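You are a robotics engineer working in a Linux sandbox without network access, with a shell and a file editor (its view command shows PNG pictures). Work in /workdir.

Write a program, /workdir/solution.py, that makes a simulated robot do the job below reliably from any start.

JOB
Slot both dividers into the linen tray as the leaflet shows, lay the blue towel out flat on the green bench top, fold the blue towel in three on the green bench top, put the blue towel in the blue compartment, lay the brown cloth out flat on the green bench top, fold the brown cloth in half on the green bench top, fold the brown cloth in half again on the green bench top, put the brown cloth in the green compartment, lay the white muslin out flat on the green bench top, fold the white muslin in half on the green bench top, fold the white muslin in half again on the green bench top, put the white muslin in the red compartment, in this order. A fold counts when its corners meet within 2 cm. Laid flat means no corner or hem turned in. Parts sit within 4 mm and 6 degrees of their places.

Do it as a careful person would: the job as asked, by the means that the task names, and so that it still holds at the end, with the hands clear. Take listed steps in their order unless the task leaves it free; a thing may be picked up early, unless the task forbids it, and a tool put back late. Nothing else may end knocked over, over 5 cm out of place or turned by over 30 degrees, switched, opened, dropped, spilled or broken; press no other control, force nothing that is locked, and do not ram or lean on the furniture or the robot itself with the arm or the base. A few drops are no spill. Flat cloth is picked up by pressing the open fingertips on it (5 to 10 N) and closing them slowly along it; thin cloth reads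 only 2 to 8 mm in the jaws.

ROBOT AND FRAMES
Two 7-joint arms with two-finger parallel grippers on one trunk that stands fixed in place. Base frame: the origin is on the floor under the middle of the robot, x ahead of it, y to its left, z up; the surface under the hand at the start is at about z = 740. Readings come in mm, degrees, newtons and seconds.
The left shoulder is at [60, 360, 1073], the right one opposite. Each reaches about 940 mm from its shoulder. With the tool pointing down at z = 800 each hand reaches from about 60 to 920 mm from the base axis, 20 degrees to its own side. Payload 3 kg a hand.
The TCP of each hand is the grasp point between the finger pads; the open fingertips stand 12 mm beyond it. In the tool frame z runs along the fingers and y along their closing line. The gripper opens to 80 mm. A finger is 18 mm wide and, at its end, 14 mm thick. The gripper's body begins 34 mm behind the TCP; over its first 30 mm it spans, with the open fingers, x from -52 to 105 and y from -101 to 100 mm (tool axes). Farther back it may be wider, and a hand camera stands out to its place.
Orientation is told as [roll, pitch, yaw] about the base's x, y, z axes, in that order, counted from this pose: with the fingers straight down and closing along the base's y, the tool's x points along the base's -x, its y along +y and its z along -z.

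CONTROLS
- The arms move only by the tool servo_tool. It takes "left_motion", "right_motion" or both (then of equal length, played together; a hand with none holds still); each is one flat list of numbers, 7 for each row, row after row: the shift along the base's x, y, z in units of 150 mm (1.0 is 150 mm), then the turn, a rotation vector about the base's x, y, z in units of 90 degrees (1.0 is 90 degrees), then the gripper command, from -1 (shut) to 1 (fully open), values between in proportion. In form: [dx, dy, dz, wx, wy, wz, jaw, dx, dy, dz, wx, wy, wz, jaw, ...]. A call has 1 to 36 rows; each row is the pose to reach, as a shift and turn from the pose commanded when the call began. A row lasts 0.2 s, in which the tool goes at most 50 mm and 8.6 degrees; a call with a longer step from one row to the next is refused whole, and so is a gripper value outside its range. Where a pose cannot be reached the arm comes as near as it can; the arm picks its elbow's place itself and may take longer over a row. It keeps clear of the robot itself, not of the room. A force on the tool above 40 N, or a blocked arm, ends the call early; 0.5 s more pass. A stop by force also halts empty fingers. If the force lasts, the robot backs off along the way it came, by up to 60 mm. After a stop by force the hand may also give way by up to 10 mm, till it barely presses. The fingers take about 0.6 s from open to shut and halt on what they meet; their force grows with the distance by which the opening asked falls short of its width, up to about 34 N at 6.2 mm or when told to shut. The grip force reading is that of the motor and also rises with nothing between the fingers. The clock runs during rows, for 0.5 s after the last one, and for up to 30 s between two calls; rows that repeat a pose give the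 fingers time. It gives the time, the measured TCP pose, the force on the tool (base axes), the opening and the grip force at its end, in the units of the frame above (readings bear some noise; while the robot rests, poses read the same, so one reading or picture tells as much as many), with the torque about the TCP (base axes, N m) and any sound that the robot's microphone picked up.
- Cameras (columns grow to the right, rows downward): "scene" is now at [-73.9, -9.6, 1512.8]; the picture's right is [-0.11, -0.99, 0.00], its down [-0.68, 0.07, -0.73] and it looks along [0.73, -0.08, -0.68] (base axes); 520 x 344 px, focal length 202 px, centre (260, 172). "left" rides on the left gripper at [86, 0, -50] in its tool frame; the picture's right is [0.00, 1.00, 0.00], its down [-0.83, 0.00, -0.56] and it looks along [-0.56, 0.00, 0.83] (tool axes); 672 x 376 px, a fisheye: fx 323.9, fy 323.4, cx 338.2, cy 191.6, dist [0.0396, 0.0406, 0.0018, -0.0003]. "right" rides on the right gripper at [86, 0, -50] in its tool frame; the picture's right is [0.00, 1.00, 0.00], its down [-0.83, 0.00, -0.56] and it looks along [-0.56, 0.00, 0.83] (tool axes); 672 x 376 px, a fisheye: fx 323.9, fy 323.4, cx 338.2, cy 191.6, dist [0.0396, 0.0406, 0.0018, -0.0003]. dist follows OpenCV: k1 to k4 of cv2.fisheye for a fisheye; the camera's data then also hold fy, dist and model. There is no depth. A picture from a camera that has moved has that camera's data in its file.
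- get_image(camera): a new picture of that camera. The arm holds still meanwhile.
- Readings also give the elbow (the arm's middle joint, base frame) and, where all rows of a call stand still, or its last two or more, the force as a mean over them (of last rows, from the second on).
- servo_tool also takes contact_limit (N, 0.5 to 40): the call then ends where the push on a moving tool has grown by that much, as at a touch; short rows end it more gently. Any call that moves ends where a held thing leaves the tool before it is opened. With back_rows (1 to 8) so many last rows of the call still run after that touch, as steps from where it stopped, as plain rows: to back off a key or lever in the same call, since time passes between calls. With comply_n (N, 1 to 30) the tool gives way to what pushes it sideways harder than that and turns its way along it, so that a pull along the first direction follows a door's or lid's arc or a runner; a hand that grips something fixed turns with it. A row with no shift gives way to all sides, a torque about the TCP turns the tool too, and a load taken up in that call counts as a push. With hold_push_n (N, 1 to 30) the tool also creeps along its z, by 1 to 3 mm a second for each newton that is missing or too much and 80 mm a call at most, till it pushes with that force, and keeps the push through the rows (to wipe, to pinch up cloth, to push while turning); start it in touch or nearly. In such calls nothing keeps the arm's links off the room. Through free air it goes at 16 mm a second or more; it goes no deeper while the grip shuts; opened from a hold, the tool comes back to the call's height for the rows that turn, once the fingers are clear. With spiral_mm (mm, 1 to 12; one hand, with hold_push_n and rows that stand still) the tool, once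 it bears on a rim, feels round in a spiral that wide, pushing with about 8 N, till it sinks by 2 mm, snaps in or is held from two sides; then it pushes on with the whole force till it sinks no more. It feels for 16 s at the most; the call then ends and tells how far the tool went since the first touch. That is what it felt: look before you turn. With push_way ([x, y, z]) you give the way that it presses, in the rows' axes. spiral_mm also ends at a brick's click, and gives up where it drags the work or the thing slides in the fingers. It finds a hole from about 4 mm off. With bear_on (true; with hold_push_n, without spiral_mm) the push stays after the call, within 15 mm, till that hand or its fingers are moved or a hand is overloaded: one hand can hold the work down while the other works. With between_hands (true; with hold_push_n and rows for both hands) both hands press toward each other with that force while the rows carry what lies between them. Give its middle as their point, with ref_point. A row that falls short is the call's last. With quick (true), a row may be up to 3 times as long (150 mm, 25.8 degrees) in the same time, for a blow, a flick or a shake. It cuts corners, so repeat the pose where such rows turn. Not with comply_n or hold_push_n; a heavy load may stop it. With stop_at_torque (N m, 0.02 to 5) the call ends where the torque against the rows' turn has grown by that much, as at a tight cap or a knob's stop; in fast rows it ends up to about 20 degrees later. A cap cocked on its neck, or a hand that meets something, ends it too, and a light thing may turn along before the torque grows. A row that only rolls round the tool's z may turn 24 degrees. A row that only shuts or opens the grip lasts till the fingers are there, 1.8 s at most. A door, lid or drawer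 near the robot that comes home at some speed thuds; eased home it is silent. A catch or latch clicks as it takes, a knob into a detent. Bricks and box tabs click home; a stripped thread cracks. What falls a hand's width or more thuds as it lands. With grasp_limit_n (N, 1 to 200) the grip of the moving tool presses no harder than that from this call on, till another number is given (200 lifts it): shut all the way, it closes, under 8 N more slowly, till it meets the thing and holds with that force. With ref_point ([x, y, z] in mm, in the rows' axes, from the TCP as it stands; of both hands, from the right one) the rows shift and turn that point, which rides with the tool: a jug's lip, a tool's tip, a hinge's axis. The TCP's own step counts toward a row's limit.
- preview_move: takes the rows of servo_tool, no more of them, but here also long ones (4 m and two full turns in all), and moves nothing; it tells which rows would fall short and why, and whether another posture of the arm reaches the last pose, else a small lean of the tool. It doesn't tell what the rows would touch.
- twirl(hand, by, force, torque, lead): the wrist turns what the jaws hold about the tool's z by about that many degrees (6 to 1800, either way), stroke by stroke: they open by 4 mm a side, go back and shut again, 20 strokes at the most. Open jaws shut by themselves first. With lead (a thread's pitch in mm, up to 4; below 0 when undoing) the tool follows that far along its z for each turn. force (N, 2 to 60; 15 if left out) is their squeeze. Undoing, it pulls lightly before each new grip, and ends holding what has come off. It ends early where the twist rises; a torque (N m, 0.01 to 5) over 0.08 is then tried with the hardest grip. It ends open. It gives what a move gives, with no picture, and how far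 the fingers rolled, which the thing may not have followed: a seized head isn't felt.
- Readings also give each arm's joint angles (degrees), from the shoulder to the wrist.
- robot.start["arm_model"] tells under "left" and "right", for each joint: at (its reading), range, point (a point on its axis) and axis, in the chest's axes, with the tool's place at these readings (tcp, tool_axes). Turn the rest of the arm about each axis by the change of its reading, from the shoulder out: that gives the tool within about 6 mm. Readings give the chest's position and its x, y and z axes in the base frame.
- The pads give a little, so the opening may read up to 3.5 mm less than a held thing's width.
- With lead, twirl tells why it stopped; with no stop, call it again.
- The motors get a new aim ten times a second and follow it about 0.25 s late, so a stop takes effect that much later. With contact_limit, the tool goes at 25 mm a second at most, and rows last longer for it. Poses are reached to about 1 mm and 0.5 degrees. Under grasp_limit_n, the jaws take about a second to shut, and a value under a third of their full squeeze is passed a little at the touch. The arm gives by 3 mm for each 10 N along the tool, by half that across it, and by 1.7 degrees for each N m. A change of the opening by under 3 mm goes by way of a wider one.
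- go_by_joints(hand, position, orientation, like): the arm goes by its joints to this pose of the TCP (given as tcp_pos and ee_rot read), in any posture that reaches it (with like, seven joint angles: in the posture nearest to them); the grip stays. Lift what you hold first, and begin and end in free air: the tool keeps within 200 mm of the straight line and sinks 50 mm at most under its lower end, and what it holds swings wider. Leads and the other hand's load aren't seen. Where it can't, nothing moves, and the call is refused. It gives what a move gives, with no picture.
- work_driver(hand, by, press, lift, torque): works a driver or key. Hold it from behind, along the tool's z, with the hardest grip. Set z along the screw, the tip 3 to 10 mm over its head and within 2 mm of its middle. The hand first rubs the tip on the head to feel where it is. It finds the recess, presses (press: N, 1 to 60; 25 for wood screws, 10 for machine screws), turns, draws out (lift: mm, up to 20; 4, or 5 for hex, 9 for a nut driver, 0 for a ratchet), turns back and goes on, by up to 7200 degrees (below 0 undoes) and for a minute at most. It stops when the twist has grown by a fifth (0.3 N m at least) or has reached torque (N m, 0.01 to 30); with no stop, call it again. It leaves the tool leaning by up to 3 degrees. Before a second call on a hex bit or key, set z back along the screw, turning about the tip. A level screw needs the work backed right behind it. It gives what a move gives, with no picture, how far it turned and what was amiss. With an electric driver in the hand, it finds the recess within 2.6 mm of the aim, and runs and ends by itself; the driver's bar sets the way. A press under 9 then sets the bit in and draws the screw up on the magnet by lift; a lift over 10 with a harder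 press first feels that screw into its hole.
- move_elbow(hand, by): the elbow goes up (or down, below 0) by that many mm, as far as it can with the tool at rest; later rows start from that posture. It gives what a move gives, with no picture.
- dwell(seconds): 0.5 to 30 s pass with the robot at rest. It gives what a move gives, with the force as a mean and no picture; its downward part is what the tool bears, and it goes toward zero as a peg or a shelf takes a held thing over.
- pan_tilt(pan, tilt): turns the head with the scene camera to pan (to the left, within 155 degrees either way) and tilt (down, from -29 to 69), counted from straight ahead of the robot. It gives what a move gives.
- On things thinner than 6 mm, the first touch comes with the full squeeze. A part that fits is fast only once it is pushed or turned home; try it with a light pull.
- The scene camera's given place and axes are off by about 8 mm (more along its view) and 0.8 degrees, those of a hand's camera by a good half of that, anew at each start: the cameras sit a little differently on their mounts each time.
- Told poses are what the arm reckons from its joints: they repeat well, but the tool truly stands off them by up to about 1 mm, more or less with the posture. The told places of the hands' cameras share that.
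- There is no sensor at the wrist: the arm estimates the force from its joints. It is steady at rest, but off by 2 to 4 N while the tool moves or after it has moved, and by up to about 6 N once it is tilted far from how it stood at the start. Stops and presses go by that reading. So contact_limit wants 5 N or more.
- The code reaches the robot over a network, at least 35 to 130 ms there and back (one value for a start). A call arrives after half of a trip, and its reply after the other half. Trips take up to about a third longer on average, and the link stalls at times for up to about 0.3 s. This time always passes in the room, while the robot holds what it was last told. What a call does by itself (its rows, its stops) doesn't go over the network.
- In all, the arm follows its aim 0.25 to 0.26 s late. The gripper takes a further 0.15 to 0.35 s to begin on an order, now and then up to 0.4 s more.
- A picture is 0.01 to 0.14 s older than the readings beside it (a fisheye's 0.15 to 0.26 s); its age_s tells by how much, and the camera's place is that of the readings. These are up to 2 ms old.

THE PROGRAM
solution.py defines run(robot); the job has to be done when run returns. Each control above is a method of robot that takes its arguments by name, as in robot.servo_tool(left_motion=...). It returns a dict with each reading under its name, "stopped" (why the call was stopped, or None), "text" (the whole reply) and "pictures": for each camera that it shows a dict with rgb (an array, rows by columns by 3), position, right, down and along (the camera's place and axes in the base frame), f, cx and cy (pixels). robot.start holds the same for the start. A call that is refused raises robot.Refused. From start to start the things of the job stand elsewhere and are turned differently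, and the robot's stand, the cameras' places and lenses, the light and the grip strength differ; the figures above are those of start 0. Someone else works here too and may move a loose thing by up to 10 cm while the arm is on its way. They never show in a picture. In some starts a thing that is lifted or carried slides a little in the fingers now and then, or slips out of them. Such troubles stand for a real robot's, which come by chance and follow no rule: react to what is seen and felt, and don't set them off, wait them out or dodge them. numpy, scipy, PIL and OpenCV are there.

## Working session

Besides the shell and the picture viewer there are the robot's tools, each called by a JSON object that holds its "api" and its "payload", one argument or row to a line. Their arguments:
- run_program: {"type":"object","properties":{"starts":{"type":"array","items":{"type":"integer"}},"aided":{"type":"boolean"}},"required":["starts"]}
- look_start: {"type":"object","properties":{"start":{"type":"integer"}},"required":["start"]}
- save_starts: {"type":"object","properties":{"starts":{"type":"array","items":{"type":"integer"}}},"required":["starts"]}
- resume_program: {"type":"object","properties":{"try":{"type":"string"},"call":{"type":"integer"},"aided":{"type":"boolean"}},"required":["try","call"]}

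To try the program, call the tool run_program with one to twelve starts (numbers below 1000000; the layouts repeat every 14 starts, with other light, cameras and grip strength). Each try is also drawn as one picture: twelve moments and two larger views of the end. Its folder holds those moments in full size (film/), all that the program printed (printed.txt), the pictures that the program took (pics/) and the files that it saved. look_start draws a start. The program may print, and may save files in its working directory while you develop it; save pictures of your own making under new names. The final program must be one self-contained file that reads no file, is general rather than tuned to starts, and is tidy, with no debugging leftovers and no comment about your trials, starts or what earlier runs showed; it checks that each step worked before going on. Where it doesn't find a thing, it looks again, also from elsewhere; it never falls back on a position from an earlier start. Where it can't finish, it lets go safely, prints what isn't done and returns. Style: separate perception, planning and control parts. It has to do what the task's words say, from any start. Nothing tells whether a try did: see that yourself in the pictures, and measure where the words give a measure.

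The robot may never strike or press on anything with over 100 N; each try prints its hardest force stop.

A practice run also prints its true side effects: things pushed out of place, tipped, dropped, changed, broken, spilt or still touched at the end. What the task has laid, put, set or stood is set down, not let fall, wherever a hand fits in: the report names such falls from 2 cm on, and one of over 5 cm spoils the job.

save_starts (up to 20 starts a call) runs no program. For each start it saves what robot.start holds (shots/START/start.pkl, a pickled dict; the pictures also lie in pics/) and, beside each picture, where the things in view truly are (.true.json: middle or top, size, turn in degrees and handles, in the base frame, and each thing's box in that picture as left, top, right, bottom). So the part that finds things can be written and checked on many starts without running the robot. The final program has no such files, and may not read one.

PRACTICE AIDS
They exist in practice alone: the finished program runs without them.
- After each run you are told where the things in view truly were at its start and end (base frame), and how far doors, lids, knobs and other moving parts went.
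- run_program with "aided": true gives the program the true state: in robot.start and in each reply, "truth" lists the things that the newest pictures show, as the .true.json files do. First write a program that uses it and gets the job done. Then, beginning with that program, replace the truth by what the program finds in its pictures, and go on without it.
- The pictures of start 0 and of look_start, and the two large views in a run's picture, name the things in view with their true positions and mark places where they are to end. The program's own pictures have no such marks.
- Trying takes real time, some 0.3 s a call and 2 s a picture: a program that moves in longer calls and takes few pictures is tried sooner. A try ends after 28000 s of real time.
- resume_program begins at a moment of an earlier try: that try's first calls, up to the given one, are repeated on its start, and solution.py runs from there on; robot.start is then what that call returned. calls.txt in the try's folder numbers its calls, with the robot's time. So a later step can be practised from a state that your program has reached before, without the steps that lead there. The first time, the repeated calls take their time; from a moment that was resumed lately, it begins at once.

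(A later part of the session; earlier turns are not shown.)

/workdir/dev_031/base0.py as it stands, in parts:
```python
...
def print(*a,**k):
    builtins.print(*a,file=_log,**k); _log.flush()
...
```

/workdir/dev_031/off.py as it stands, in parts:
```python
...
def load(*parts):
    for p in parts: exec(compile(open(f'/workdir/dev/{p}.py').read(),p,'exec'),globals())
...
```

```bash
cd /workdir; for s in 112 113 114 115 116 117 118 119 120 121 122 123; do echo == $s; grep -E "FOLDED|STOWED|astray|neat |clamp \{|laid \{" runs/039_start$s/log.txt | sed -E 's/array\([^)]*\)//g; s/w +[0-9]+\]/]/' | cut -c1-200 | grep -E "FOLDED|STOWED|neat"; done
```

```text
== 112
[169   274s ] FOLDED 0.6666666666666666 flaw -3.1 [415. 297.] [302.  276.2 287.3 273. ] [3.7 6.4 3.9 9.5] [285, 290, 131, 144, 318, 319]
[198   322s ] FOLDED 1.0 flaw -2.7 [276.7 297. ] [302.1 140.1 298.5 144.1] [5.3 8.3 2.1 5.7] [289, 296, 135, 128, 319, 322]
[231   388s ] STOWED ([[618, -603, 761], [907, -601, 759], [908, -722, 755], [615, -731, 752]], 0.33, 763.0) [ 757.8 -670.3] [289, 293, 121, 128, 314, 320]
[231   388s ] neat [154. 334.] 0.9909013142546077
[437   739s ] FOLDED 1.0 flaw -7.0 [277. 277.] [278.  135.4 273.8 135.3] [5.3 5.5 2.4 4.7] [6, 7, 269, 268, 266, 271]
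[480   811s ] FOLDED 1.0 flaw -5.4 [277.  138.5] [139.2 136.9 137.2 140.2] [5.2 2.9 5.6 3.6] [4, 5, 6, 7, 4, 7]
[513   872s ] STOWED ([[776, -551, 751], [781, -549, 752], [781, -526, 747], [782, -554, 750]], 0.25, 767.0) [ 848.6 -487.2] [5, 28, 24, 7, 26, 5]
[513   872s ] neat [139.6 142.8] 0.9810894481920194
== 113
[180   332s ] FOLDED 0.6666666666666666 flaw 3.9 [415. 297.] [300.5 284.6 290.8 285.6] [6.4 5.5 5.1 1.4] [292, 291, 161, 157, 332, 333]
[283   531s ] FOLDED 0.6666666666666666 flaw -3.1 [415. 297.] [302.5 271.  296.2 273.9] [3.5 5.3 3.1 6. ] [292, 295, 138, 145, 325, 327]
[313   581s ] FOLDED 1.0 flaw -4.6 [276.7 297. ] [301.8 137.9 298.3 134.8] [4.5 4.  3.4 1.5] [292, 298, 122, 129, 321, 321]
[346   649s ] STOWED ([[624, -510, 759], [916, -521, 754], [914, -636, 754], [617, -630, 757]], 0.34, 765.0) [ 767.9 -572.9] [292, 297, 115, 120, 316, 318]
[346   649s ] neat [336. 154.] 1.002860615907913
[498   937s ] FOLDED 1.0 flaw -9.4 [277. 277.] [275.6 136.1 274.9 133.2] [2.3 4.1 4.4 3.6] [3, 3, 271, 273, 270, 274]
[541  1016s ] FOLDED 1.0 flaw -3.0 [277.  138.5] [138.4 137.4 142.5 137.3] [2.9 2.7 8.3 1.9] [3, 4, 8, 9, 7, 10]
[574  1080s ] STOWED ([[785, -454, 749], [787, -451, 761], [789, -455, 747], [788, -460, 748]], 0.27, 764.0) [ 858.9 -389.8] [13, 5, 15, 7, 5, 16]
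[574  1080s ] neat [138.6 141.2] 0.9772124415605281
[678  1259s ] FOLDED 1.0 flaw -3.0 [277. 277.] [281.5 137.5 281.3 140.2] [3.6 4.8 3.6 5.3] [271, 272, 6, 8, 277, 266]
[721  1336s ] FOLDED 1.0 flaw -2.9 [277.  138.5] [143.1 144.  141.4 141. ] [6.3 5.  6.1 2.6] [5, 14, 6, 7, 9, 8]
[754  1400s ] STOWED ([[608, -447, 747], [608, -452, 751], [607, -457, 750], [606, -444, 751]], 0.26, 764.0) [ 675.9 -390.3] [6, 13, 5, 5, 10, 8]
[754  1400s ] neat [143.  141.6] 0.9739198875030226
== 114
[279   495s ] FOLDED 0.6666666666666666 flaw -5.0 [415. 297.] [303.3 276.3 291.3 280.2] [6.5 4.4 4.6 2.5] [292, 286, 149, 148, 328, 322]
[309   546s ] FOLDED 1.0 flaw -4.7 [276.7 297. ] [298.1 138.  302.2 145.1] [7.2 5.  4.4 4.1] [294, 292, 121, 127, 319, 318]
[342   613s ] STOWED ([[617, -604, 762], [901, -611, 763], [903, -730, 758], [613, -727, 757]], 0.35, 763.0) [ 759.8 -670. ] [284, 290, 119, 123, 313, 311]
[342   613s ] neat [336.  155.5] 0.9968692942465124
[476   838s ] FOLDED 1.0 flaw -6.4 [277. 277.] [279.9 135.5 276.1 135.2] [4.4 6.4 4.4 5.1] [6, 3, 272, 267, 270, 269]
[519   910s ] FOLDED 1.0 flaw -4.8 [277.  138.5] [139.1 135.6 141.8 140.6] [3.5 2.6 6.4 5.3] [4, 5, 9, 11, 6, 14]
[553   974s ] STOWED ([[778, -550, 747], [782, -553, 748], [780, -549, 748], [780, -543, 750]], 0.24, 770.0) [ 850.2 -486.2] [5, 6, 4, 8, 2, 10]
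[553   974s ] neat [126.1 144.2] 0.9616715756771197
[684  1182s ] FOLDED 1.0 flaw -5.6 [277. 277.] [280.1 140.9 275.6 134.7] [4.2 7.1 3.1 2.3] [3, 10, 269, 267, 267, 269]
[727  1253s ] FOLDED 1.0 flaw -3.4 [277.  138.5] [139.2 141.4 140.1 141.5] [5.7 2.5 6.9 0.4] [4, 9, 17, 9, 15, 12]
[760  1315s ] STOWED ([[596, -547, 757], [597, -544, 760], [602, -551, 747], [595, -552, 749]], 0.26, 764.0) [ 667.2 -487.1] [4, 7, 16, 9, 12, 14]
[760  1315s ] neat [140.3 141.3] 0.9760383214835604
== 115
[175   298s ] FOLDED 0.6666666666666666 flaw -3.7 [415. 297.] [301.7 277.7 292.  273.8] [4.2 2.8 5.  3.1] [291, 291, 138, 145, 324, 324]
[205   348s ] FOLDED 1.0 flaw -0.8 [276.7 297. ] [299.6 143.3 298.  131.5] [2.6 6.9 5.  1.6] [293, 294, 125, 128, 318, 322]
[238   416s ] STOWED ([[623, -603, 757], [917, -616, 752], [910, -726, 754], [617, -731, 753]], 0.34, 762.0) [ 764.5 -668. ] [294, 293, 110, 128, 312, 321]
[238   416s ] neat [334. 154.] 0.993934588098764
[376   650s ] FOLDED 1.0 flaw -7.1 [277. 277.] [277.4 135.4 277.3 140.4] [6.1 2.5 2.6 3.4] [269, 276, 9, 5, 276, 269]
[419   722s ] FOLDED 1.0 flaw -4.3 [277.  138.5] [139.8 139.3 136.9 139.4] [5.5 4.4 3.4 2.9] [1, 13, 8, 8, 9, 9]
[453   785s ] STOWED ([[785, -552, 747], [789, -553, 748], [788, -554, 760], [783, -544, 747]], 0.27, 763.0) [ 855.  -485.4] [4, 17, 12, 8, 13, 11]
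[453   785s ] neat [142. 144.] 0.9773085042455381
[850  1489s ] FOLDED 1.0 flaw -3.1 [277. 277.] [282.1 139.5 275.7 139.3] [4.5 7.3 0.8 4.6] [4, 12, 271, 270, 273, 268]
[893  1560s ] FOLDED 1.0 flaw -2.5 [277.  138.5] [139.7 141.2 145.7 140.5] [3.7 1.9 4.9 3.8] [2, 35, 8, 34, 6, 34]
[926  1628s ] STOWED ([[597, -546, 747], [600, -550, 748], [594, -548, 750], [608, -521, 767]], 0.26, 767.0) [ 671.5 -485.5] [5, 35, 7, 34, 5, 36]
[926  1628s ] neat [136.7 139.3] 0.9889803818710946
== 116
[226   358s ] FOLDED 0.6666666666666666 flaw -5.5 [415. 297.] [300.4 273.2 291.8 273.6] [3.1 5.4 2.1 2.9] [291, 290, 141, 134, 321, 322]
[255   406s ] FOLDED 1.0 flaw -4.7 [276.7 297. ] [302.  141.3 299.5 141.4] [4.5 5.2 3.6 3.6] [293, 297, 133, 130, 326, 320]
[288   474s ] STOWED ([[615, -605, 758], [907, -608, 754], [908, -732, 756], [613, -735, 750]], 0.35, 764.0) [ 760.7 -669.8] [292, 295, 124, 130, 319, 320]
[288   474s ] neat [335.7 155.5] 0.9887831897732037
[463   788s ] FOLDED 1.0 flaw -7.3 [277. 277.] [274.4 125.6 278.1 123.2] [0.6 2.3 3.2 7.5] [7, 2, 270, 271, 273, 268]
[505   856s ] FOLDED 1.0 flaw -1.7 [277.  138.5] [118.8 140.8 142.8 133.2] [5.2 5.5 5.7 6.7] [9, 5, 8, 2, 3, 10]
[963  1568s ] FOLDED 1.0 flaw -8.3 [277. 277.] [278.6 137.9 272.8 137.8] [3.7 3.7 3.  4.3] [271, 266, 5, 13, 272, 266]
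[1005  1638s ] FOLDED 1.0 flaw -5.3 [277.  138.5] [141.7 126.9 140.6 130.4] [6.1 3.4 5.6 3.3] [14, 4, 10, 2, 5, 14]
[1038  1701s ] STOWED ([[785, -542, 757], [799, -551, 771], [789, -556, 765], [787, -553, 757]], 0.25, 771.0) [ 850.7 -485.9] [22, 9, 13, 11, 17, 19]
[1038  1701s ] neat [144.9 138.6] 0.9545770292635274
[1146  1883s ] FOLDED 1.0 flaw -4.9 [277. 277.] [282.1 141.3 278.5 141.4] [5.  3.6 2.7 2.6] [274, 275, 4, 8, 276, 273]
== 117
[239   408s ] FOLDED 0.6666666666666666 flaw 1.0 [415. 297.] [303.7 286.1 286.5 276. ] [3.5 5.4 3.3 4. ] [291, 291, 144, 156, 325, 330]
[269   458s ] FOLDED 1.0 flaw -0.8 [276.7 297. ] [305.5 145.4 300.6 142. ] [7.5 6.  3.  3. ] [293, 295, 124, 123, 319, 320]
[302   526s ] STOWED ([[615, -602, 753], [905, -617, 754], [903, -728, 750], [609, -726, 750]], 0.36, 763.0) [ 760.4 -669.3] [290, 294, 111, 124, 314, 315]
[302   526s ] neat [334. 154.] 1.0024111447142687
[417   718s ] FOLDED 1.0 flaw -6.4 [277. 277.] [280.6 135.3 275.6 135.5] [4.4 3.6 2.4 4.9] [270, 272, 2, 4, 271, 271]
[459   788s ] FOLDED 1.0 flaw -1.4 [277.  138.5] [138.3 133.2 137.1 138.1] [4.4 2.7 3.5 1.5] [3, 3, 2, 5, 3, 5]
[492   852s ] STOWED ([[782, -551, 749], [786, -497, 746], [782, -551, 747], [781, -555, 747]], 0.26, 772.0) [ 851.1 -485.9] [54, 4, 54, 5, 2, 58]
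[492   852s ] neat [138.1 143.1] 0.9806100883778428
[627  1079s ] FOLDED 1.0 flaw -5.8 [277. 277.] [279.4 139.  277.4 139.3] [3.7 5.1 3.9 4.5] [273, 267, 6, 1, 268, 272]
[669  1153s ] FOLDED 1.0 flaw -4.4 [277.  138.5] [142.3 141.8 140.6 138.4] [4.6 4.2 4.3 3.6] [6, 4, 6, 1, 4, 7]
[702  1214s ] STOWED ([[599, -551, 747], [600, -558, 748], [602, -553, 750], [598, -549, 747]], 0.27, 759.0) [ 668.2 -486.9] [7, 6, 6, 2, 5, 9]
[702  1214s ] neat [140. 140.] 1.0110206285482726
== 118
[246   430s ] FOLDED 0.6666666666666666 flaw 11.6 [415. 297.] [303.  288.7 292.  274.3] [6.9 6.8 2.9 5.2] [294, 289, 141, 167, 321, 337]
[410   707s ] FOLDED 0.6666666666666666 flaw 2.0 [415. 297.] [300.6 287.4 291.8 272.9] [3.8 6.1 5.9 3.3] [286, 293, 162, 141, 327, 325]
[440   760s ] FOLDED 1.0 flaw -1.9 [276.7 297. ] [298.4 143.7 299.4 142.6] [4.6 5.7 3.3 5.4] [297, 295, 108, 118, 316, 318]
[473   830s ] STOWED ([[905, -774, 750], [624, -762, 764], [617, -659, 759], [909, -672, 766]], 0.36, 769.0) [ 762.  -719.5] [282, 292, 103, 103, 310, 299]
[473   830s ] neat [154. 334.] 0.9387199626720585
[603  1065s ] FOLDED 1.0 flaw -6.6 [277. 277.] [278.6 136.  274.  140.6] [5.9 4.4 2.6 5.8] [267, 270, 4, 7, 267, 270]
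[646  1139s ] FOLDED 1.0 flaw -4.9 [277.  138.5] [137.7 141.5 143.1 141.3] [6.2 4.4 6.7 7.4] [16, 7, 7, 10, 11, 9]
[679  1204s ] STOWED ([[781, -601, 754], [787, -601, 747], [786, -599, 747], [784, -605, 748]], 0.27, 762.0) [ 853.6 -536.9] [9, 6, 2, 8, 9, 5]
[679  1204s ] neat [141.8 144.3] 0.9553565663681644
[935  1688s ] FOLDED 1.0 flaw -2.0 [277. 277.] [283.4 144.1 276.4 137.6] [5.5 8.7 5.2 4.7] [6, 9, 269, 272, 268, 273]
[977  1762s ] FOLDED 1.0 flaw -4.1 [277.  138.5] [140.2 140.  143.  142.1] [4.8 4.4 2.7 6.7] [5, 6, 12, 8, 9, 8]
[1010  1825s ] STOWED ([[597, -592, 747], [600, -596, 747], [597, -605, 752], [601, -605, 752]], 0.23, 776.0) [ 670.7 -536.6] [5, 4, 11, 14, 14, 10]
[1010  1825s ] neat [141.5 126.2] 0.9549258226695215
== 119
[202   357s ] FOLDED 0.6666666666666666 flaw 1.5 [415. 297.] [300.  285.5 289.9 277.7] [1.6 3.8 3.  5.3] [290, 294, 149, 165, 333, 330]
[240   420s ] FOLDED 1.0 flaw 1.6 [276.7 297. ] [299.3 145.5 298.4 145.2] [7.8 6.  3.8 0.9] [290, 296, 119, 109, 314, 315]
[273   486s ] STOWED ([[621, -610, 755], [914, -621, 751], [908, -735, 752], [613, -718, 749]], 0.35, 760.0) [ 764.5 -673.5] [293, 296, 114, 108, 313, 316]
[273   486s ] neat [154. 334.] 0.9756590714674547
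[399   704s ] FOLDED 1.0 flaw -9.7 [277. 277.] [275.3 135.3 275.3 135.3] [4.7 5.2 4.5 1.9] [274, 267, 4, 10, 277, 264]
[441   775s ] FOLDED 1.0 flaw -4.4 [277.  138.5] [142.7 136.3 137.1 141.7] [6.4 4.8 2.8 4.6] [4, 12, 2, 9, 4, 11]
[475   838s ] STOWED ([[782, -556, 747], [788, -560, 753], [787, -559, 753], [784, -549, 747]], 0.27, 758.0) [ 856.1 -490.9] [9, 12, 1, 7, 8, 13]
[475   838s ] neat [143.3 145.6] 0.9688306915303655
[603  1057s ] FOLDED 1.0 flaw -6.9 [277. 277.] [279.3 137.3 279.3 138. ] [5.1 5.1 5.3 2.6] [12, 7, 272, 267, 271, 268]
[654  1142s ] FOLDED 1.0 flaw -3.3 [277.  138.5] [143.9 143.4 139.8 143.6] [7.4 5.3 6.9 2.2] [12, 5, 10, 17, 13, 12]
[687  1205s ] STOWED ([[609, -560, 761], [607, -561, 749], [604, -551, 752], [605, -547, 747]], 0.25, 762.0) [ 673.4 -490.6] [12, 6, 11, 20, 14, 14]
[687  1205s ] neat [140. 140.] 1.0004079451936803
== 120
[251   459s ] FOLDED 0.6666666666666666 flaw -7.1 [415. 297.] [298.2 275.4 291.9 275.4] [4.9 3.7 3.5 1.8] [291, 296, 141, 142, 325, 327]
[280   508s ] FOLDED 1.0 flaw -3.7 [276.7 297. ] [299.4 140.1 299.4 143.3] [6.4 4.  3.5 3.9] [296, 295, 129, 129, 323, 322]
[313   579s ] STOWED ([[909, -723, 749], [614, -732, 750], [610, -610, 766], [905, -598, 755]], 0.34, 766.0) [ 760.4 -670.6] [295, 295, 123, 125, 320, 320]
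[313   579s ] neat [154. 334.] 0.9950229411307255
[452   830s ] FOLDED 1.0 flaw -6.7 [277. 277.] [274.9 136.9 270.3 137.5] [7.2 4.6 2.  4.2] [268, 269, 14, 5, 273, 264]
[494   903s ] FOLDED 1.0 flaw -4.3 [277.  138.5] [138.1 136.8 142.4 138. ] [5.9 3.2 5.2 3.1] [4, 16, 13, 6, 17, 6]
[527   967s ] STOWED ([[780, -556, 748], [781, -557, 747], [787, -556, 747], [784, -551, 749]], 0.25, 760.0) [ 852.1 -487.3] [2, 6, 6, 6, 7, 7]
[527   967s ] neat [139.6 142.5] 0.975557641952152
[638  1155s ] FOLDED 1.0 flaw -4.0 [277. 277.] [277.4 143.3 277.3 139. ] [3.3 5.2 6.1 2. ] [272, 269, 8, 7, 275, 266]
[680  1230s ] FOLDED 1.0 flaw -2.9 [277.  138.5] [138.7 146.6 140.3 140.4] [3.7 8.7 7.  3.9] [9, 3, 6, 7, 4, 6]
[713  1295s ] STOWED ([[600, -557, 747], [593, -548, 748], [594, -550, 747], [600, -552, 749]], 0.27, 761.0) [ 669.1 -487.3] [11, 7, 2, 5, 9, 8]
[713  1295s ] neat [142. 142.] 0.9797659194604246
== 121
[150   254s ] FOLDED 0.6666666666666666 flaw -5.0 [415. 297.] [302.7 273.7 289.4 273.6] [4.  6.4 2.8 3.2] [291, 291, 141, 144, 323, 325]
[179   302s ] FOLDED 1.0 flaw -4.6 [276.7 297. ] [299.6 133.2 299.3 141. ] [4.5 5.2 1.6 7.1] [287, 296, 133, 124, 321, 316]
[212   366s ] STOWED ([[623, -504, 759], [906, -510, 767], [912, -632, 753], [619, -626, 754]], 0.34, 767.0) [ 766.9 -569.5] [283, 293, 123, 122, 316, 310]
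[212   366s ] neat [334. 154.] 1.0088655704709781
[335   580s ] FOLDED 1.0 flaw -8.5 [277. 277.] [277.5 134.4 276.9 138.4] [6.3 8.  3.1 4.6] [7, 13, 275, 270, 274, 271]
[377   649s ] FOLDED 1.0 flaw -4.3 [277.  138.5] [138.3 137.9 141.8 142.5] [4.9 2.4 6.  7.8] [7, 6, 8, 6, 9, 3]
[409   708s ] STOWED ([[787, -452, 755], [798, -454, 751], [786, -452, 747], [790, -450, 753]], 0.22, 771.0) [ 858.2 -386.6] [12, 7, 13, 4, 8, 9]
[409   708s ] neat [124. 144.] 0.8658154121863799
[553   963s ] FOLDED 1.0 flaw -3.2 [277. 277.] [282.7 142.7 278.7 138.5] [5.8 2.7 8.2 1.4] [269, 268, 11, 5, 273, 264]
[595  1035s ] FOLDED 1.0 flaw -1.3 [277.  138.5] [139.3 143.1 141.7 145.2] [4.5 4.7 6.6 7.9] [6, 10, 6, 6, 6, 12]
[628  1096s ] STOWED ([[605, -445, 747], [608, -453, 747], [607, -450, 753], [604, -440, 747]], 0.26, 760.0) [ 675.1 -387.1] [9, 12, 7, 5, 8, 14]
[628  1096s ] neat [141.9 140.4] 0.9856428323142381
== 122
[161   280s ] FOLDED 0.6666666666666666 flaw -3.2 [415. 297.] [302.5 274.2 291.5 272.6] [2.5 3.  6.3 2.1] [294, 291, 132, 131, 320, 321]
[190   330s ] FOLDED 1.0 flaw -3.2 [276.7 297. ] [300.  139.3 302.2 133.5] [3.4 7.6 3.7 2.7] [296, 295, 125, 125, 322, 320]
[223   398s ] STOWED ([[910, -731, 751], [614, -723, 753], [617, -602, 758], [909, -607, 759]], 0.34, 762.0) [ 762.4 -668.2] [296, 292, 121, 124, 320, 317]
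[223   398s ] neat [154. 334.] 0.982113694688545
[363   640s ] FOLDED 1.0 flaw -7.3 [277. 277.] [280.2 136.2 276.  136. ] [7.2 7.6 5.9 3.1] [4, 4, 270, 270, 268, 272]
[406   712s ] FOLDED 1.0 flaw -4.3 [277.  138.5] [141.4 142.1 141.3 138.5] [3.  4.1 5.1 4.7] [5, 5, 6, 2, 3, 5]
[439   775s ] STOWED ([[787, -553, 749], [791, -551, 752], [785, -547, 747], [786, -554, 747]], 0.27, 761.0) [ 854.7 -486.3] [5, 7, 9, 2, 7, 8]
[439   775s ] neat [139.5 142.5] 0.9824469733940037
[544   956s ] FOLDED 1.0 flaw -3.1 [277. 277.] [278.8 142.3 281.8 142. ] [5.7 7.1 3.3 4.4] [273, 276, 8, 6, 272, 277]
[587  1029s ] FOLDED 1.0 flaw -1.0 [277.  138.5] [142.1 143.6 146.1 145. ] [4.3 5.1 4.5 5.8] [10, 12, 4, 4, 14, 9]
[620  1091s ] STOWED ([[603, -544, 747], [603, -555, 748], [600, -557, 747], [601, -546, 748]], 0.26, 764.0) [ 671.9 -485.1] [11, 11, 4, 3, 13, 9]
[620  1091s ] neat [140.8 142.1] 0.9814181799270468
== 123
[225   370s ] FOLDED 0.6666666666666666 flaw -2.8 [415. 297.] [301.1 279.3 290.  272.7] [ 2.5  2.9  5.  10.7] [295, 273, 150, 124, 320, 310]
[254   419s ] FOLDED 1.0 flaw 2.5 [276.7 297. ] [304.  145.6 301.1 130.6] [3.3 7.6 3.8 1.8] [296, 283, 128, 112, 319, 308]
[287   485s ] STOWED ([[906, -745, 749], [610, -735, 751], [631, -612, 766], [900, -641, 760]], 0.35, 766.0) [ 761.9 -677.4] [296, 271, 126, 105, 306, 305]
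[287   485s ] neat [154. 334.] 0.9886460844544677
[438   748s ] FOLDED 1.0 flaw -3.4 [277. 277.] [281.9 141.8 277.2 135.7] [4.3 5.5 4.9 2.1] [268, 273, 14, 3, 276, 265]
[480   818s ] FOLDED 1.0 flaw -4.3 [277.  138.5] [139.3 137.3 139.3 137.3] [3.5 6.3 4.3 4.3] [9, 8, 7, 5, 7, 4]
[513   880s ] STOWED ([[788, -563, 754], [785, -554, 752], [783, -557, 747], [790, -558, 758]], 0.27, 764.0) [ 852.3 -493.8] [10, 13, 6, 7, 10, 9]
[513   880s ] neat [142. 144.] 0.9667449139280125
[710  1221s ] FOLDED 1.0 flaw -3.4 [277. 277.] [282.  141.3 278.8 141.4] [4.9 5.4 9.3 6.4] [13, 10, 259, 265, 259, 265]
[753  1295s ] FOLDED 1.0 flaw 1.8 [277.  138.5] [145.3 144.7 149.1 143.5] [6.5 3.5 7.6 6.9] [6, 9, 9, 14, 7, 12]
[786  1362s ] STOWED ([[600, -553, 753], [599, -556, 747], [603, -551, 752], [606, -554, 747]], 0.22, 774.0) [ 669.5 -494.9] [7, 7, 8, 9, 4, 7]
[1035  1784s ] FOLDED 1.0 flaw -4.9 [277. 277.] [279.5 138.  279.1 142.5] [5.6 4.2 6.1 4.7] [261, 271, 9, 8, 268, 264]
[1077  1855s ] FOLDED 1.0 flaw -1.7 [277.  138.5] [145.4 141.8 145.4 142.8] [6.6 4.4 9.7 4.2] [11, 15, 7, 6, 9, 15]
[1110  1919s ] STOWED ([[605, -563, 755], [598, -554, 749], [596, -556, 750], [605, -565, 754]], 0.27, 762.0) [ 670.1 -495. ] [13, 13, 3, 2, 12, 14]
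[1110  1919s ] neat [142. 140.] 0.996982540261921
```

```bash
cd /workdir; grep -H "joints" runs/039_*/log.txt | cut -c1-150 | sed 's/runs.039_//; s/log.txt//'; python3 -c "
import pickle,glob
f=sorted(glob.glob('shots/*/start.pkl'))[0]; d=pickle.load(open(f,'rb')); print(d['arm_model']['right']['range']); print([k for k in d])
for f in sorted(glob.glob('shots/*/start.pkl'))[:14]:
    d=pickle.load(open(f,'rb')); print(d['left_joint angles'],d['right_joint angles'],d['left_elbow'],d['right_elbow'])
"; cat runs/039_start112/pics/000_right.json | head -c 600; grep -n "STOP" runs/039_start11[2458]/log.txt | grep -v contact_limit | cut -c1-330
```

```text
start112/:[ 46    65s w   96] joints left [ -7.6   6.4 -10.5  99.5  -4.1  89.4 -17.7]
start112/:[ 46    65s w   96] joints right [  -8.3   54.    26.1   75.9  -46.8   30.5 -141.1]
start112/:[807  1400s w 2752] joints left [  12.6   10.4   25.5  143.8 -124.1   42.    60.8]
start112/:[807  1400s w 2752] joints right [ -52.5  -82.2  109.5  145.1  143.9   22.6 -140. ]
start112/:[836  1443s w 2824] joints left [  12.6    9.    26.5  146.5 -125.3   44.5   63.3]
start112/:[836  1443s w 2824] joints right [ -50.   -82.6  110.7  144.6  145.    19.4 -139.1]
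start112/:[864  1486s w 2888] joints left [  15.8    8.8   23.3  146.2 -124.9   43.9   62.8]
start112/:[864  1486s w 2888] joints right [ -49.9  -81.8  110.9  144.6  145.4   18.5 -139.5]
start112/:[994  1694s w 3162] joints left [  16.8    9.3   23.2  145.9 -124.4   44.9   63.2]
start112/:[994  1694s w 3162] joints right [ -50.9  -82.4  110.2  145.1  145.    21.1 -139.8]
start112/:[1023  1739s w 3223] joints left [  19.     7.9   21.6  148.6 -125.9   47.1   66. ]
start112/:[1023  1739s w 3223] joints right [ -49.2  -81.9  111.2  144.3  145.8   17.2 -139. ]
start112/:[1027  1743s w 3229] joints left [ 13.7  40.3  14.1  46.2  -2.3 108.9  24.9]
start112/:[1027  1743s w 3229] joints right [-143.9  -55.1  109.9   41.    51.7  120.3   -4. ]
start112/:[1038  1759s w 3251] joints left [ 13.2  58.   20.2  58.  -18.4  66.6 -58.4]
start112/:[1038  1759s w 3251] joints right [-126.5  -62.2  120.6   78.    54.7   69.5  -98. ]
start112/:[1081  1825s w 3341] joints left [  23.6    9.8   14.9  143.6 -123.7   41.    61.8]
start112/:[1081  1825s w 3341] joints right [ -52.1  -82.3  109.6  145.2  144.2   22.7 -140. ]
start112/:[1101  1857s w 3381] joints left [  27.8    8.8   11.8  145.6 -124.7   42.9   64.4]
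start112/:[1101  1857s w 3381] joints right [ -50.3  -82.6  110.4  145.1  144.9   20.6 -138.9]
start113/:[ 37    59s w   86] joints left [-13.6   6.5  -4.4  99.4  -4.3  89.5 -17.4]
start113/:[ 37    59s w   86] joints right [ -21.6   43.2   38.2   92.8  -31.1   54.9 -150.2]
start113/:[190   355s w  700] joints left [ -3.8  32.3  18.5 102.5 -13.2  47.   20.8]
start113/:[190   355s w  700] joints right [-34.3   6.8  17.7  99.3  -6.6  89.7 -15.6]
start113/:[755  1402s w 2649] joints left [-63.4   9.3  49.3  99.4 -11.   90.2 -12.3]
start113/:[755  1402s w 2649] joints right [-28.9  22.6  15.9 102.9  26.1  65.5  62.9]
start114/:[591  1031s w 2095] joints left [-14.2  51.9  49.3  86.4 -42.8  61.6 -16.1]
start114/:[591  1031s w 2095] joints right [  5.3  56.5  25.5  62.3 -23.5  65.8 -82. ]
start114/:[761  1316s w 2565] joints left [-65.8   9.9  52.   99.2 -11.4  90.4 -11.5]
start114/:[761  1316s w 2565] joints right [-25.1  26.4   1.5  95.   28.3  74.2  54.5]
start115/:[927  1629s w 3249] joints left [-61.1   8.9  46.6  99.3 -10.3  90.2 -12.8]
start115/:[927  1629s w 3249] joints right [-27.   27.1   4.2  94.   27.5  73.8  55.5]
start116/:[ 88   123s w  211] joints left [ -4.3  40.3   2.4  45.1  -2.5 110.6  -3. ]
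start116/:[ 88   123s w  211] joints right [ 21.9  41.   19.9  46.3  -3.2 106.9  38.1]
start116/:[120   181s w  471] joints left [  8.8  41.2  24.1  46.6  -8.4 108.9  27.8]
start116/:[120   181s w  471] joints right [  5.   41.3  12.2  44.   -4.2 110.8  14.6]
start116/:[565   940s w 1871] joints left [ -1.3  47.8  50.3  44.3 -26.  112.2  34. ]
start116/:[565   940s w 1871] joints right [  0.3  42.6  22.5  43.5 -10.6 111.4  16.5]
start116/:[628  1021s w 1999] joints left [ -0.7  47.1  48.1  44.8 -24.5 111.5  33.6]
start116/:[628  1021s w 1999] joints right [  0.8  42.9  21.5  42.8  -9.8 111.9  16.6]
start116/:[691  1102s w 2127] joints left [ -0.7  46.8  47.8  45.1 -24.1 111.4  33.6]
start116/:[691  1102s w 2127] joints right [  0.9  42.2  21.   43.8  -9.5 111.   16.4]
start117/:[703  1215s w 2251] joints left [-65.1  10.   51.3  99.1 -11.4  90.8 -11.6]
start117/:[703  1215s w 2251] joints right [-28.3  26.9   5.4  94.5  26.8  73.9  55.5]
start118/:[256   452s w  892] joints left [ -1.9  36.5  23.9  96.9 -18.2  50.4  29.5]
start118/:[256   452s w  892] joints right [-30.3   6.6  13.4  99.3  -6.3  89.7 -15.9]
start118/:[1011  1826s w 3454] joints left [-66.5  10.   52.8  99.2 -11.5  90.5 -11.7]
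start118/:[1011  1826s w 3454] joints right [-30.9  31.4   3.8  86.8  25.9  78.6  53.3]
start119/:[ 37    56s w   82] joints left [-14.3   6.5  -3.6  99.1  -4.5  89.8 -17.1]
start119/:[ 37    56s w   82] joints right [ -35.    34.6   40.5  107.7  -29.4   48.3 -157.6]
start119/:[ 76   136s w  169] joints left [-14.2   6.5  -3.6  98.7  -4.4  90.2 -17.1]
start119/:[ 76   136s w  169] joints right [ -34.    40.1   41.6  100.2  -32.5   52.3 -156.8]
start119/:[688  1206s w 2136] joints left [-66.7   9.8  52.8  99.4 -11.3  90.2 -11.8]
start119/:[688  1206s w 2136] joints right [-27.6  27.8   4.4  93.   27.1  74.5  55.3]
start120/:[714  1296s w 2419] joints left [-61.3   8.9  46.7  99.2 -10.   90.1 -12.8]
start120/:[714  1296s w 2419] joints right [-27.3  26.9   4.1  94.4  27.6  74.   55.1]
start121/:[629  1098s w 2045] joints left [-65.    9.8  51.2  99.1 -11.4  90.6 -11.6]
start121/:[629  1098s w 2045] joints right [-28.8  22.4  15.9 103.1  26.4  65.5  62.7]
start122/:[621  1092s w 1946] joints left [-64.5   9.9  50.6  98.9 -11.2  90.6 -11.8]
start122/:[621  1092s w 1946] joints right [-27.8  27.    5.1  94.3  27.   73.5  55.7]
start123/:[ 51    75s w  111] joints left [-14.7   6.6  -3.1  99.1  -4.5  89.7 -17.3]
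start123/:[ 51    75s w  111] joints right [ -7.7  48.   19.1  77.3 -13.5  51.6 -93.1]
start123/:[ 71   117s w  169] joints left [-14.7   6.5  -3.1  98.8  -4.5  90.  -17.4]
start123/:[ 71   117s w  169] joints right [ -22.6   28.1   26.   111.3  -17.6   44.4 -169. ]
start123/:[131   221s w  448] joints left [ 15.7  39.9   9.8  46.5   0.5 108.6  24.3]
start123/:[131   221s w  448] joints right [ 15.4  41.3  -9.7  43.6   9.  111.2   9.3]
start123/:[787  1363s w 2633] joints left [-64.4   9.7  50.4  99.2 -11.2  90.4 -12. ]
start123/:[787  1363s w 2633] joints right [-27.5  27.6   3.6  93.2  27.5  74.5  54.8]
start123/:[797  1371s w 2646] joints left [  7.6  46.5  48.9  46.6 -22.7 108.9  43.4]
start123/:[797  1371s w 2646] joints right [ -8.7  40.3  15.7  46.1  -9.2 110.5   2.7]
start123/:[1111  1921s w 3671] joints left [-65.3   9.8  51.2  99.3 -11.1  90.2 -12. ]
start123/:[1111  1921s w 3671] joints right [-28.1  27.9   4.3  92.7  27.   75.   55.1]
[[-164.0, 164.0], [-99.0, 99.0], [-164.0, 164.0], [6.0, 174.0], [-164.0, 164.0], [-33.0, 179.0], [-209.0, 119.0]]
['stopped', 'text', 't', 'left_tcp_pos', 'left_ee_rot', 'left_ft_force', 'left_wrist_torque', 'left_grip_width', 'left_finger_force', 'left_joint angles', 'left_elbow', 'right_tcp_pos', 'right_ee_rot', 'right_ft_force', 'right_wrist_torque', 'right_grip_width', 'right_finger_force', 'right_joint angles', 'right_elbow', 'chest position', 'chest axes', 'head pan, tilt', 'pictures', 'arm_model']
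[21.3, -2.9, 6.7, 133.8, 0.5, 49.1, 27.7] [3.8, -3.2, 1.5, 133.7, 0.1, 49.5, 5.3] [117.9, 326.9, 1393.1] [123.9, -354.0, 1392.8]
[12.4, 16.5, 6.4, 107.4, -2.2, 56.3, 19.7] [0.8, -8.8, 4.8, 143.0, 1.0, 45.8, 4.8] [222.1, 315.1, 1353.0] [93.0, -353.1, 1398.0]
[30.0, -2.0, 5.3, 128.8, 0.2, 53.2, 35.2] [3.2, -22.4, 4.8, 143.2, 2.1, 59.1, 6.5] [118.1, 317.9, 1392.1] [15.0, -355.9, 1395.9]
[20.2, -4.9, 5.0, 122.5, 0.4, 62.4, 24.9] [-7.9, -2.0, 1.1, 134.5, 0.0, 47.5, -6.9] [109.0, 334.2, 1395.0] [131.1, -368.1, 1391.9]
[28.8, -0.5, 5.8, 132.0, 0.0, 48.4, 34.5] [-0.2, -19.2, -0.3, 142.4, -0.1, 56.8, -0.5] [126.2, 315.0, 1389.9] [33.9, -359.9, 1399.0]
[35.2, -13.2, 5.9, 137.0, 1.6, 56.2, 40.0] [-1.3, -6.3, 0.6, 125.1, 0.1, 61.2, -0.7] [61.9, 349.0, 1399.1] [107.0, -359.8, 1395.9]
[28.5, -2.7, 5.6, 131.4, 0.4, 51.3, 33.9] [1.9, -36.9, 1.3, 153.4, 0.9, 63.5, 2.5] [114.9, 320.9, 1392.9] [-63.9, -362.0, 1374.8]
[31.4, -13.9, 9.3, 136.9, 2.7, 56.9, 39.0] [-4.0, -12.0, -0.3, 136.4, -0.2, 55.6, -4.2] [56.1, 347.0, 1399.1] [75.0, -361.0, 1399.0]
[16.4, -0.5, 6.1, 123.2, 0.2, 57.4, 22.4] [-7.6, -17.4, 0.1, 138.6, 0.0, 58.7, -7.6] [132.9, 328.9, 1389.8] [45.1, -357.9, 1399.0]
[19.2, 10.0, 4.6, 111.1, -0.9, 59.0, 24.3] [1.9, -30.2, 4.5, 156.0, 2.7, 54.2, 4.1] [186.0, 309.1, 1369.8] [-28.0, -355.8, 1386.9]
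[27.4, 10.7, 6.2, 115.5, -1.4, 53.9, 34.4] [1.6, -26.2, 4.7, 146.9, 2.4, 59.3, 4.5] [180.0, 288.1, 1368.2] [-6.0, -355.0, 1393.0]
[26.4, -3.9, 7.3, 131.7, 0.6, 52.3, 33.2] [-54.9, -19.1, 0.4, 145.8, 0.2, 53.3, -54.5] [109.1, 324.2, 1394.0] [46.2, -338.9, 1399.0]
[19.5, 11.7, 5.0, 102.2, -1.1, 66.1, 24.8] [-0.4, -23.9, 0.3, 148.3, 0.0, 55.6, -0.1] [194.1, 305.0, 1365.8] [6.9, -358.8, 1395.1]
[18.1, 5.2, 5.0, 116.9, -0.5, 57.9, 23.4] [4.0, 1.2, -0.9, 121.4, -0.1, 57.3, 3.3] [162.9, 319.1, 1380.0] [148.9, -355.0, 1387.0]
{"position": [442.8, -368.8, 1100.9], "right": [-0.001, 1.0, 0.0024], "down": [0.8258, -0.0006, 0.564], "along": [0.564, 0.0026, -0.8258], "f": 323.9, "cx": 338.2, "cy": 191.6, "fy": 323.4, "dist": [0.0396, 0.0406, 0.0018, -0.0003], "model": "fisheye", "age_s": 0.235}runs/039_start112/log.txt:316:   . 272  461.0 1  l[654.4  26.  752.2][   0.   -0. -113.] F[ 0. -0. -1.] w2.7 g30 r[ 624.9 -165.3  756.5][-0.  0. 68.] F[ 2. -0.  4.] w5.8 g4 STOP stopped in row 1 (left hand): the force on the tool passed its limit at 40 N (the readings are from after the 
runs/039_start112/log.txt:1198:   . 1036 1757.1 9 {'quick': True} l[771.5  35.3 874.1][  0.  -0. -90.] F[2. 0. 0.] w45.4 g0 r[ 767.  -177.4  874.8][-0. -0. 88.] F[-0.  1.  1.] w45.1 g0 STOP stopped in row 3 (right hand): the arm was blocked; the commanded pose is now the measured one
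runs/039_start114/log.txt:86:   .  83  124.2 1  l[ 722.  -102.3  760.2][ -0. -10. -90.] F[-0.  0.  2.] w12.0 g2 r[ 747.6 -272.1  755. ][  0.  -0. 107.] F[1. 1. 1.] w2.4 g39 STOP stopped in row 1 (right hand): the held thing left the tool; the commanded pose is now the measured one
runs/039_start114/log.txt:674:   . 588 1027.6 1  l[710.1  85.8 752.3][  0.   0. -61.] F[-2.  2.  5.] w2.0 g26 r[783.2 -89.5 754.6][  0.   0. 112.] F[ 1. -1.  0.] w1.8 g39 STOP stopped in row 1 (left hand): the force on the tool passed its limit at 40 N (the readings are from after the 
runs/039_start114/log.txt:676:   . 589 1028.2 7  l[710.1  85.9 752.4][  0.   0. -61.] F[0. 1. 1.] w8.2 g0 r[783.3 -89.5 754.6][ -0.   0. 112.] F[ 1. -0. -0.] w1.8 g39 STOP stopped in row 1 (left hand): the force on the tool passed its limit at 40 N (the readings are from after the 
runs/039_start115/log.txt:725:   . 630 1104.7 1  l[685.6 -56.8 755.6][-0. -0. -2.] F[-3.  1.  3.] w20.8 g0 r[ 724.5 -272.6  752.5][ -0.   0. 144.] F[2. 0. 1.] w39.4 g0 STOP stopped in row 1 (right hand): the force on the tool passed its limit at 40 N (the readings are from after the
runs/039_start118/log.txt:870:   . 769 1366.7 1  l[763.6 107.7 752.3][   0.    0. -124.] F[ 0. -1. -0.] w10.5 g0 r[692.2 -69.5 753.3][-0.  0. 75.] F[-1.  1. -0.] w2.2 g26 STOP stopped in row 1 (left hand): the force on the tool passed its limit at 40 N (the readings are from after the 
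runs/039_start118/log.txt:889:   . 785 1399.0 1  l[660.3  35.7 752.7][   0.    0. -115.] F[-0. -1. -0.] w21.4 g2 r[ 639.1 -135.1  754. ][-1.  0. 42.] F[0. 1. 2.] w34.1 g0 STOP stopped in row 1 (left hand): the force on the tool passed its limit at 40 N (the readings are from after the 
runs/039_start118/log.txt:908:   . 800 1430.1 1  l[638.8  11.6 752.5][  0.   0. -73.] F[ 1. -2. -0.] w10.2 g2 STOP stopped in row 1 (left hand): the force on the tool passed its limit at 40 N (the readings are from after the 
```

```bash
cd /workdir; awk '/^\[463/{f=1} /^\[600/{f=0} f' runs/039_start116/log.txt | grep -E "^\[" | grep -E "LOOK|edge|shove|SETBACK|FOLDED|clamp" | cut -c1-250 | head -50; ls runs/039_start116/pics | wc -l
```

```text
[463   788s w 1585] LOOK brown area 0.45 [658.5 -27.5] yaw -0.8 [274.4 125.6 278.1 123.2] gaps [0.6 2.3 3.2 7.5] wavy 10 ([[719, -166, 745], [714, -163, 741], [718, 107, 741], [718, 105, 742]], 0.46, 766.0)
[463   788s w 1585] FOLDED 1.0 flaw -7.3 [277. 277.] [274.4 125.6 278.1 123.2] [0.6 2.3 3.2 7.5] [7, 2, 270, 271, 273, 268]
[463   788s w 1585] edge [ 67.2 192.8] turn -89.6 [10.6 -7.5]
[463   788s w 1585] shove [23.9 -7.5] -93 {'right': array([658., -26.])}
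[471   802s w 1615] LOOK brown area 0.45 [683.4 -35.1] yaw -2.4 [124.2 280.2 123.3 265.5] gaps [0.1 3.7 9.3 5. ] wavy 11 ([[542, -90, 746], [546, -85, 741], [818, -98, 741], [813, -99, 742]], 0.46, 766.0)
[471   802s w 1615] edge [16.1 19.9] turn 2.5 [-14.9   0.1]
[471   802s w 1615] shove [-14.9   0.1] 3 {'right': array([576., -34.])}
[479   812s w 1631] LOOK brown area 0.44 [673.  -35.5] yaw 0.6 [125.9 266.9 122.7 259.9] gaps [2.1 3.  7.9 3.6] wavy 11 ([[527, -98, 745], [531, -93, 741], [805, -91, 741], [800, -93, 742]], 0.46, 765.0)
[479   812s w 1631] edge [-0.6  6.3] turn -0.4 [0.2 0.6]
[485   827s w 1650] clamp {'left': (2.5, 21.4, array([513. ,  11.9, 750.6]), array([-0.6, -0.3,  6.6])), 'right': (2.3, 20.9, array([510.5, -86.2, 746.7]), array([ 1.6, -2.9,  1.5]))}
[485   827s w 1650] clamped
[505   856s w 1717] LOOK brown area 0.23 [650.5 -30.8] yaw 1.1 [118.8 140.8 142.8 133.2] gaps [5.2 5.5 5.7 6.7] wavy 3 ([[711, -99, 742], [709, -91, 745], [713, -97, 741], [709, -100, 741]], 0.24, 775.0)
[505   856s w 1717] FOLDED 1.0 flaw -1.7 [277.  138.5] [118.8 140.8 142.8 133.2] [5.2 5.5 5.7 6.7] [9, 5, 8, 2, 3, 10]
[507   859s w 1720] edge [ 47.3 187.8] turn -85.5 [-61.2  -4.2]
[507   859s w 1720] shove [-31.8  -4.2] -89 {'right': array([652., -32.])}
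[516   876s w 1751] LOOK brown area 0.23 [620. -36.] yaw -1.9 [141.6 142.7 134.3 120. ] gaps [4.6 3.9 6.  4.5] wavy 4 ([[552, -98, 742], [558, -96, 745], [553, -101, 741], [551, -97, 741]], 0.24, 774.0)
[516   876s w 1751] edge [28.5 24.6] turn 2.0 [-30.5   1. ]
[516   876s w 1751] shove [-30.5   1. ] 2 {'right': array([584., -38.])}
[524   887s w 1768] LOOK brown area 0.20 [598.1 -34.4] yaw -1.3 [139.  124.9 135.9 102.3] gaps [3.9 3.6 7.3 4.3] wavy 4 ([[523, -98, 742], [529, -96, 745], [524, -101, 741], [522, -97, 741]], 0.25, 774.0)
[524   887s w 1768] edge [-19.7   2.8] turn 1.5 [ 4.5 -1. ]
[524   887s w 1768] shove [ 4.5 -1. ] 2 {'right': array([622., -36.])}
[532   897s w 1790] LOOK brown area 0.21 [600.9 -33.9] yaw 1.7 [140.6 132.9 136.2 105.6] gaps [2.6 4.3 8.7 4.1] wavy 4 ([[530, -100, 742], [535, -98, 745], [531, -103, 741], [528, -99, 741]], 0.25, 768.0)
[532   897s w 1790] edge [-16.5  10.8] turn -1.4 [-1.1 -1.1]
[532   897s w 1790] shove [-1.1 -1.1] -1 {'right': array([570., -36.])}
[540   908s w 1812] LOOK brown area 0.21 [600.1 -33.9] yaw 1.4 [140.1 130.2 136.6 105.2] gaps [3.  4.  7.4 4.4] wavy 4 ([[528, -99, 742], [533, -97, 745], [529, -102, 741], [527, -99, 741]], 0.25, 768.0)
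[540   908s w 1812] edge [-16.9   8.1] turn -1.1 [ 0.4 -1. ]
[540   908s w 1812] shove [ 0.4 -1. ] -1 {'right': array([600., -74.])}
[548   918s w 1832] LOOK brown area 0.21 [601.6 -34.6] yaw -1.3 [138.8 131.4 135.3 109.6] gaps [2.7 2.5 9.7 2.9] wavy 3 ([[527, -98, 742], [532, -96, 745], [528, -101, 741], [526, -97, 741]], 0.25, 769.0)
[548   918s w 1832] edge [-12.4   9.3] turn 1.5 [-2.4 -0.7]
[548   918s w 1832] shove [-2.4 -0.7] 1 {'right': array([570., -36.])}
[556   929s w 1851] LOOK brown area 0.21 [599.8 -34.5] yaw 0.2 [141.4 129.1 134.8 104.9] gaps [3.4 4.1 7.9 2.6] wavy 3 ([[526, -100, 742], [530, -97, 745], [527, -102, 741], [524, -99, 741]], 0.25, 769.0)
[556   929s w 1851] edge [-17.1   7. ] turn 0.1 [ 1.1 -0.7]
[556   929s w 1851] shove [ 1.1 -0.7] 0 {'right': array([630., -36.])}
[564   939s w 1870] LOOK brown area 0.21 [600.3 -35.3] yaw 0.4 [139.6 130.3 135.4 105.8] gaps [2.5 4.1 9.2 3.3] wavy 4 ([[526, -100, 742], [531, -97, 744], [527, -102, 741], [525, -99, 741]], 0.25, 765.0)
[564   939s w 1870] SETBACK its hem does not come to the bench's edge
[568   942s w 1874] LOOK brown area 0.21 [600.4 -35.1] yaw -0.0 [141.2 130.2 133.7 106.2] gaps [3.5 4.2 8.7 2.3] wavy 4 ([[526, -100, 742], [531, -97, 744], [527, -102, 741], [525, -99, 741]], 0.25, 765.0)
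[570   944s w 1878] edge [-15.9   8.1] turn 0.4 [-0.  -0.2]
[570   944s w 1878] shove [-0.  -0.2] 0 {'right': array([600., -74.])}
[579   958s w 1896] LOOK brown area 0.21 [600.4 -35.8] yaw 1.1 [139.2 130.9 136.9 105.3] gaps [2.1 3.6 9.1 4.4] wavy 4 ([[527, -100, 742], [531, -97, 744], [527, -103, 741], [525, -100, 741]], 0.24, 766.0)
[579   958s w 1896] edge [-16.8   8.8] turn -0.9 [-0.   0.8]
[579   958s w 1896] shove [-0.   0.8] -1 {'left': array([600.,   4.])}
[587   968s w 1915] LOOK brown area 0.21 [601.3 -35.1] yaw -0.2 [141.3 132.4 134.2 107.6] gaps [ 3.2  4.1 10.8  2.5] wavy 5 ([[529, -100, 742], [533, -97, 745], [527, -103, 741], [525, -99, 741]], 0.25, 763.0)
[587   968s w 1915] edge [-14.5  10.3] turn 0.6 [-1.9 -0.2]
[587   968s w 1915] shove [-1.9 -0.2] 1 {'right': array([570., -38.])}
[595   978s w 1932] LOOK brown area 0.21 [600.3 -35.6] yaw 1.0 [138.5 130.7 136.8 105.2] gaps [ 2.1  4.3 10.7  3.5] wavy 4 ([[527, -100, 742], [531, -97, 745], [526, -103, 741], [523, -99, 741]], 0.25, 763.0)
[595   978s w 1932] edge [-16.9   8.6] turn -0.8 [0.1 0.6]
[595   978s w 1932] shove [0.1 0.6] -1 {'left': array([600.,   4.])}
[603   989s w 1948] LOOK brown area 0.21 [601.5 -33.6] yaw 1.8 [140.3 133.8 135.5 106.9] gaps [ 2.7  4.2 11.5  4.1] wavy 5 ([[530, -100, 742], [534, -96, 745], [527, -102, 741], [525, -99, 741]], 0.26, 763.0)
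[603   989s w 1948] edge [-15.1  11.7] turn -1.5 [-2.2 -1.4]
[603   989s w 1948] shove [-2.2 -1.4] -1 {'right': array([570., -36.])}
524
```

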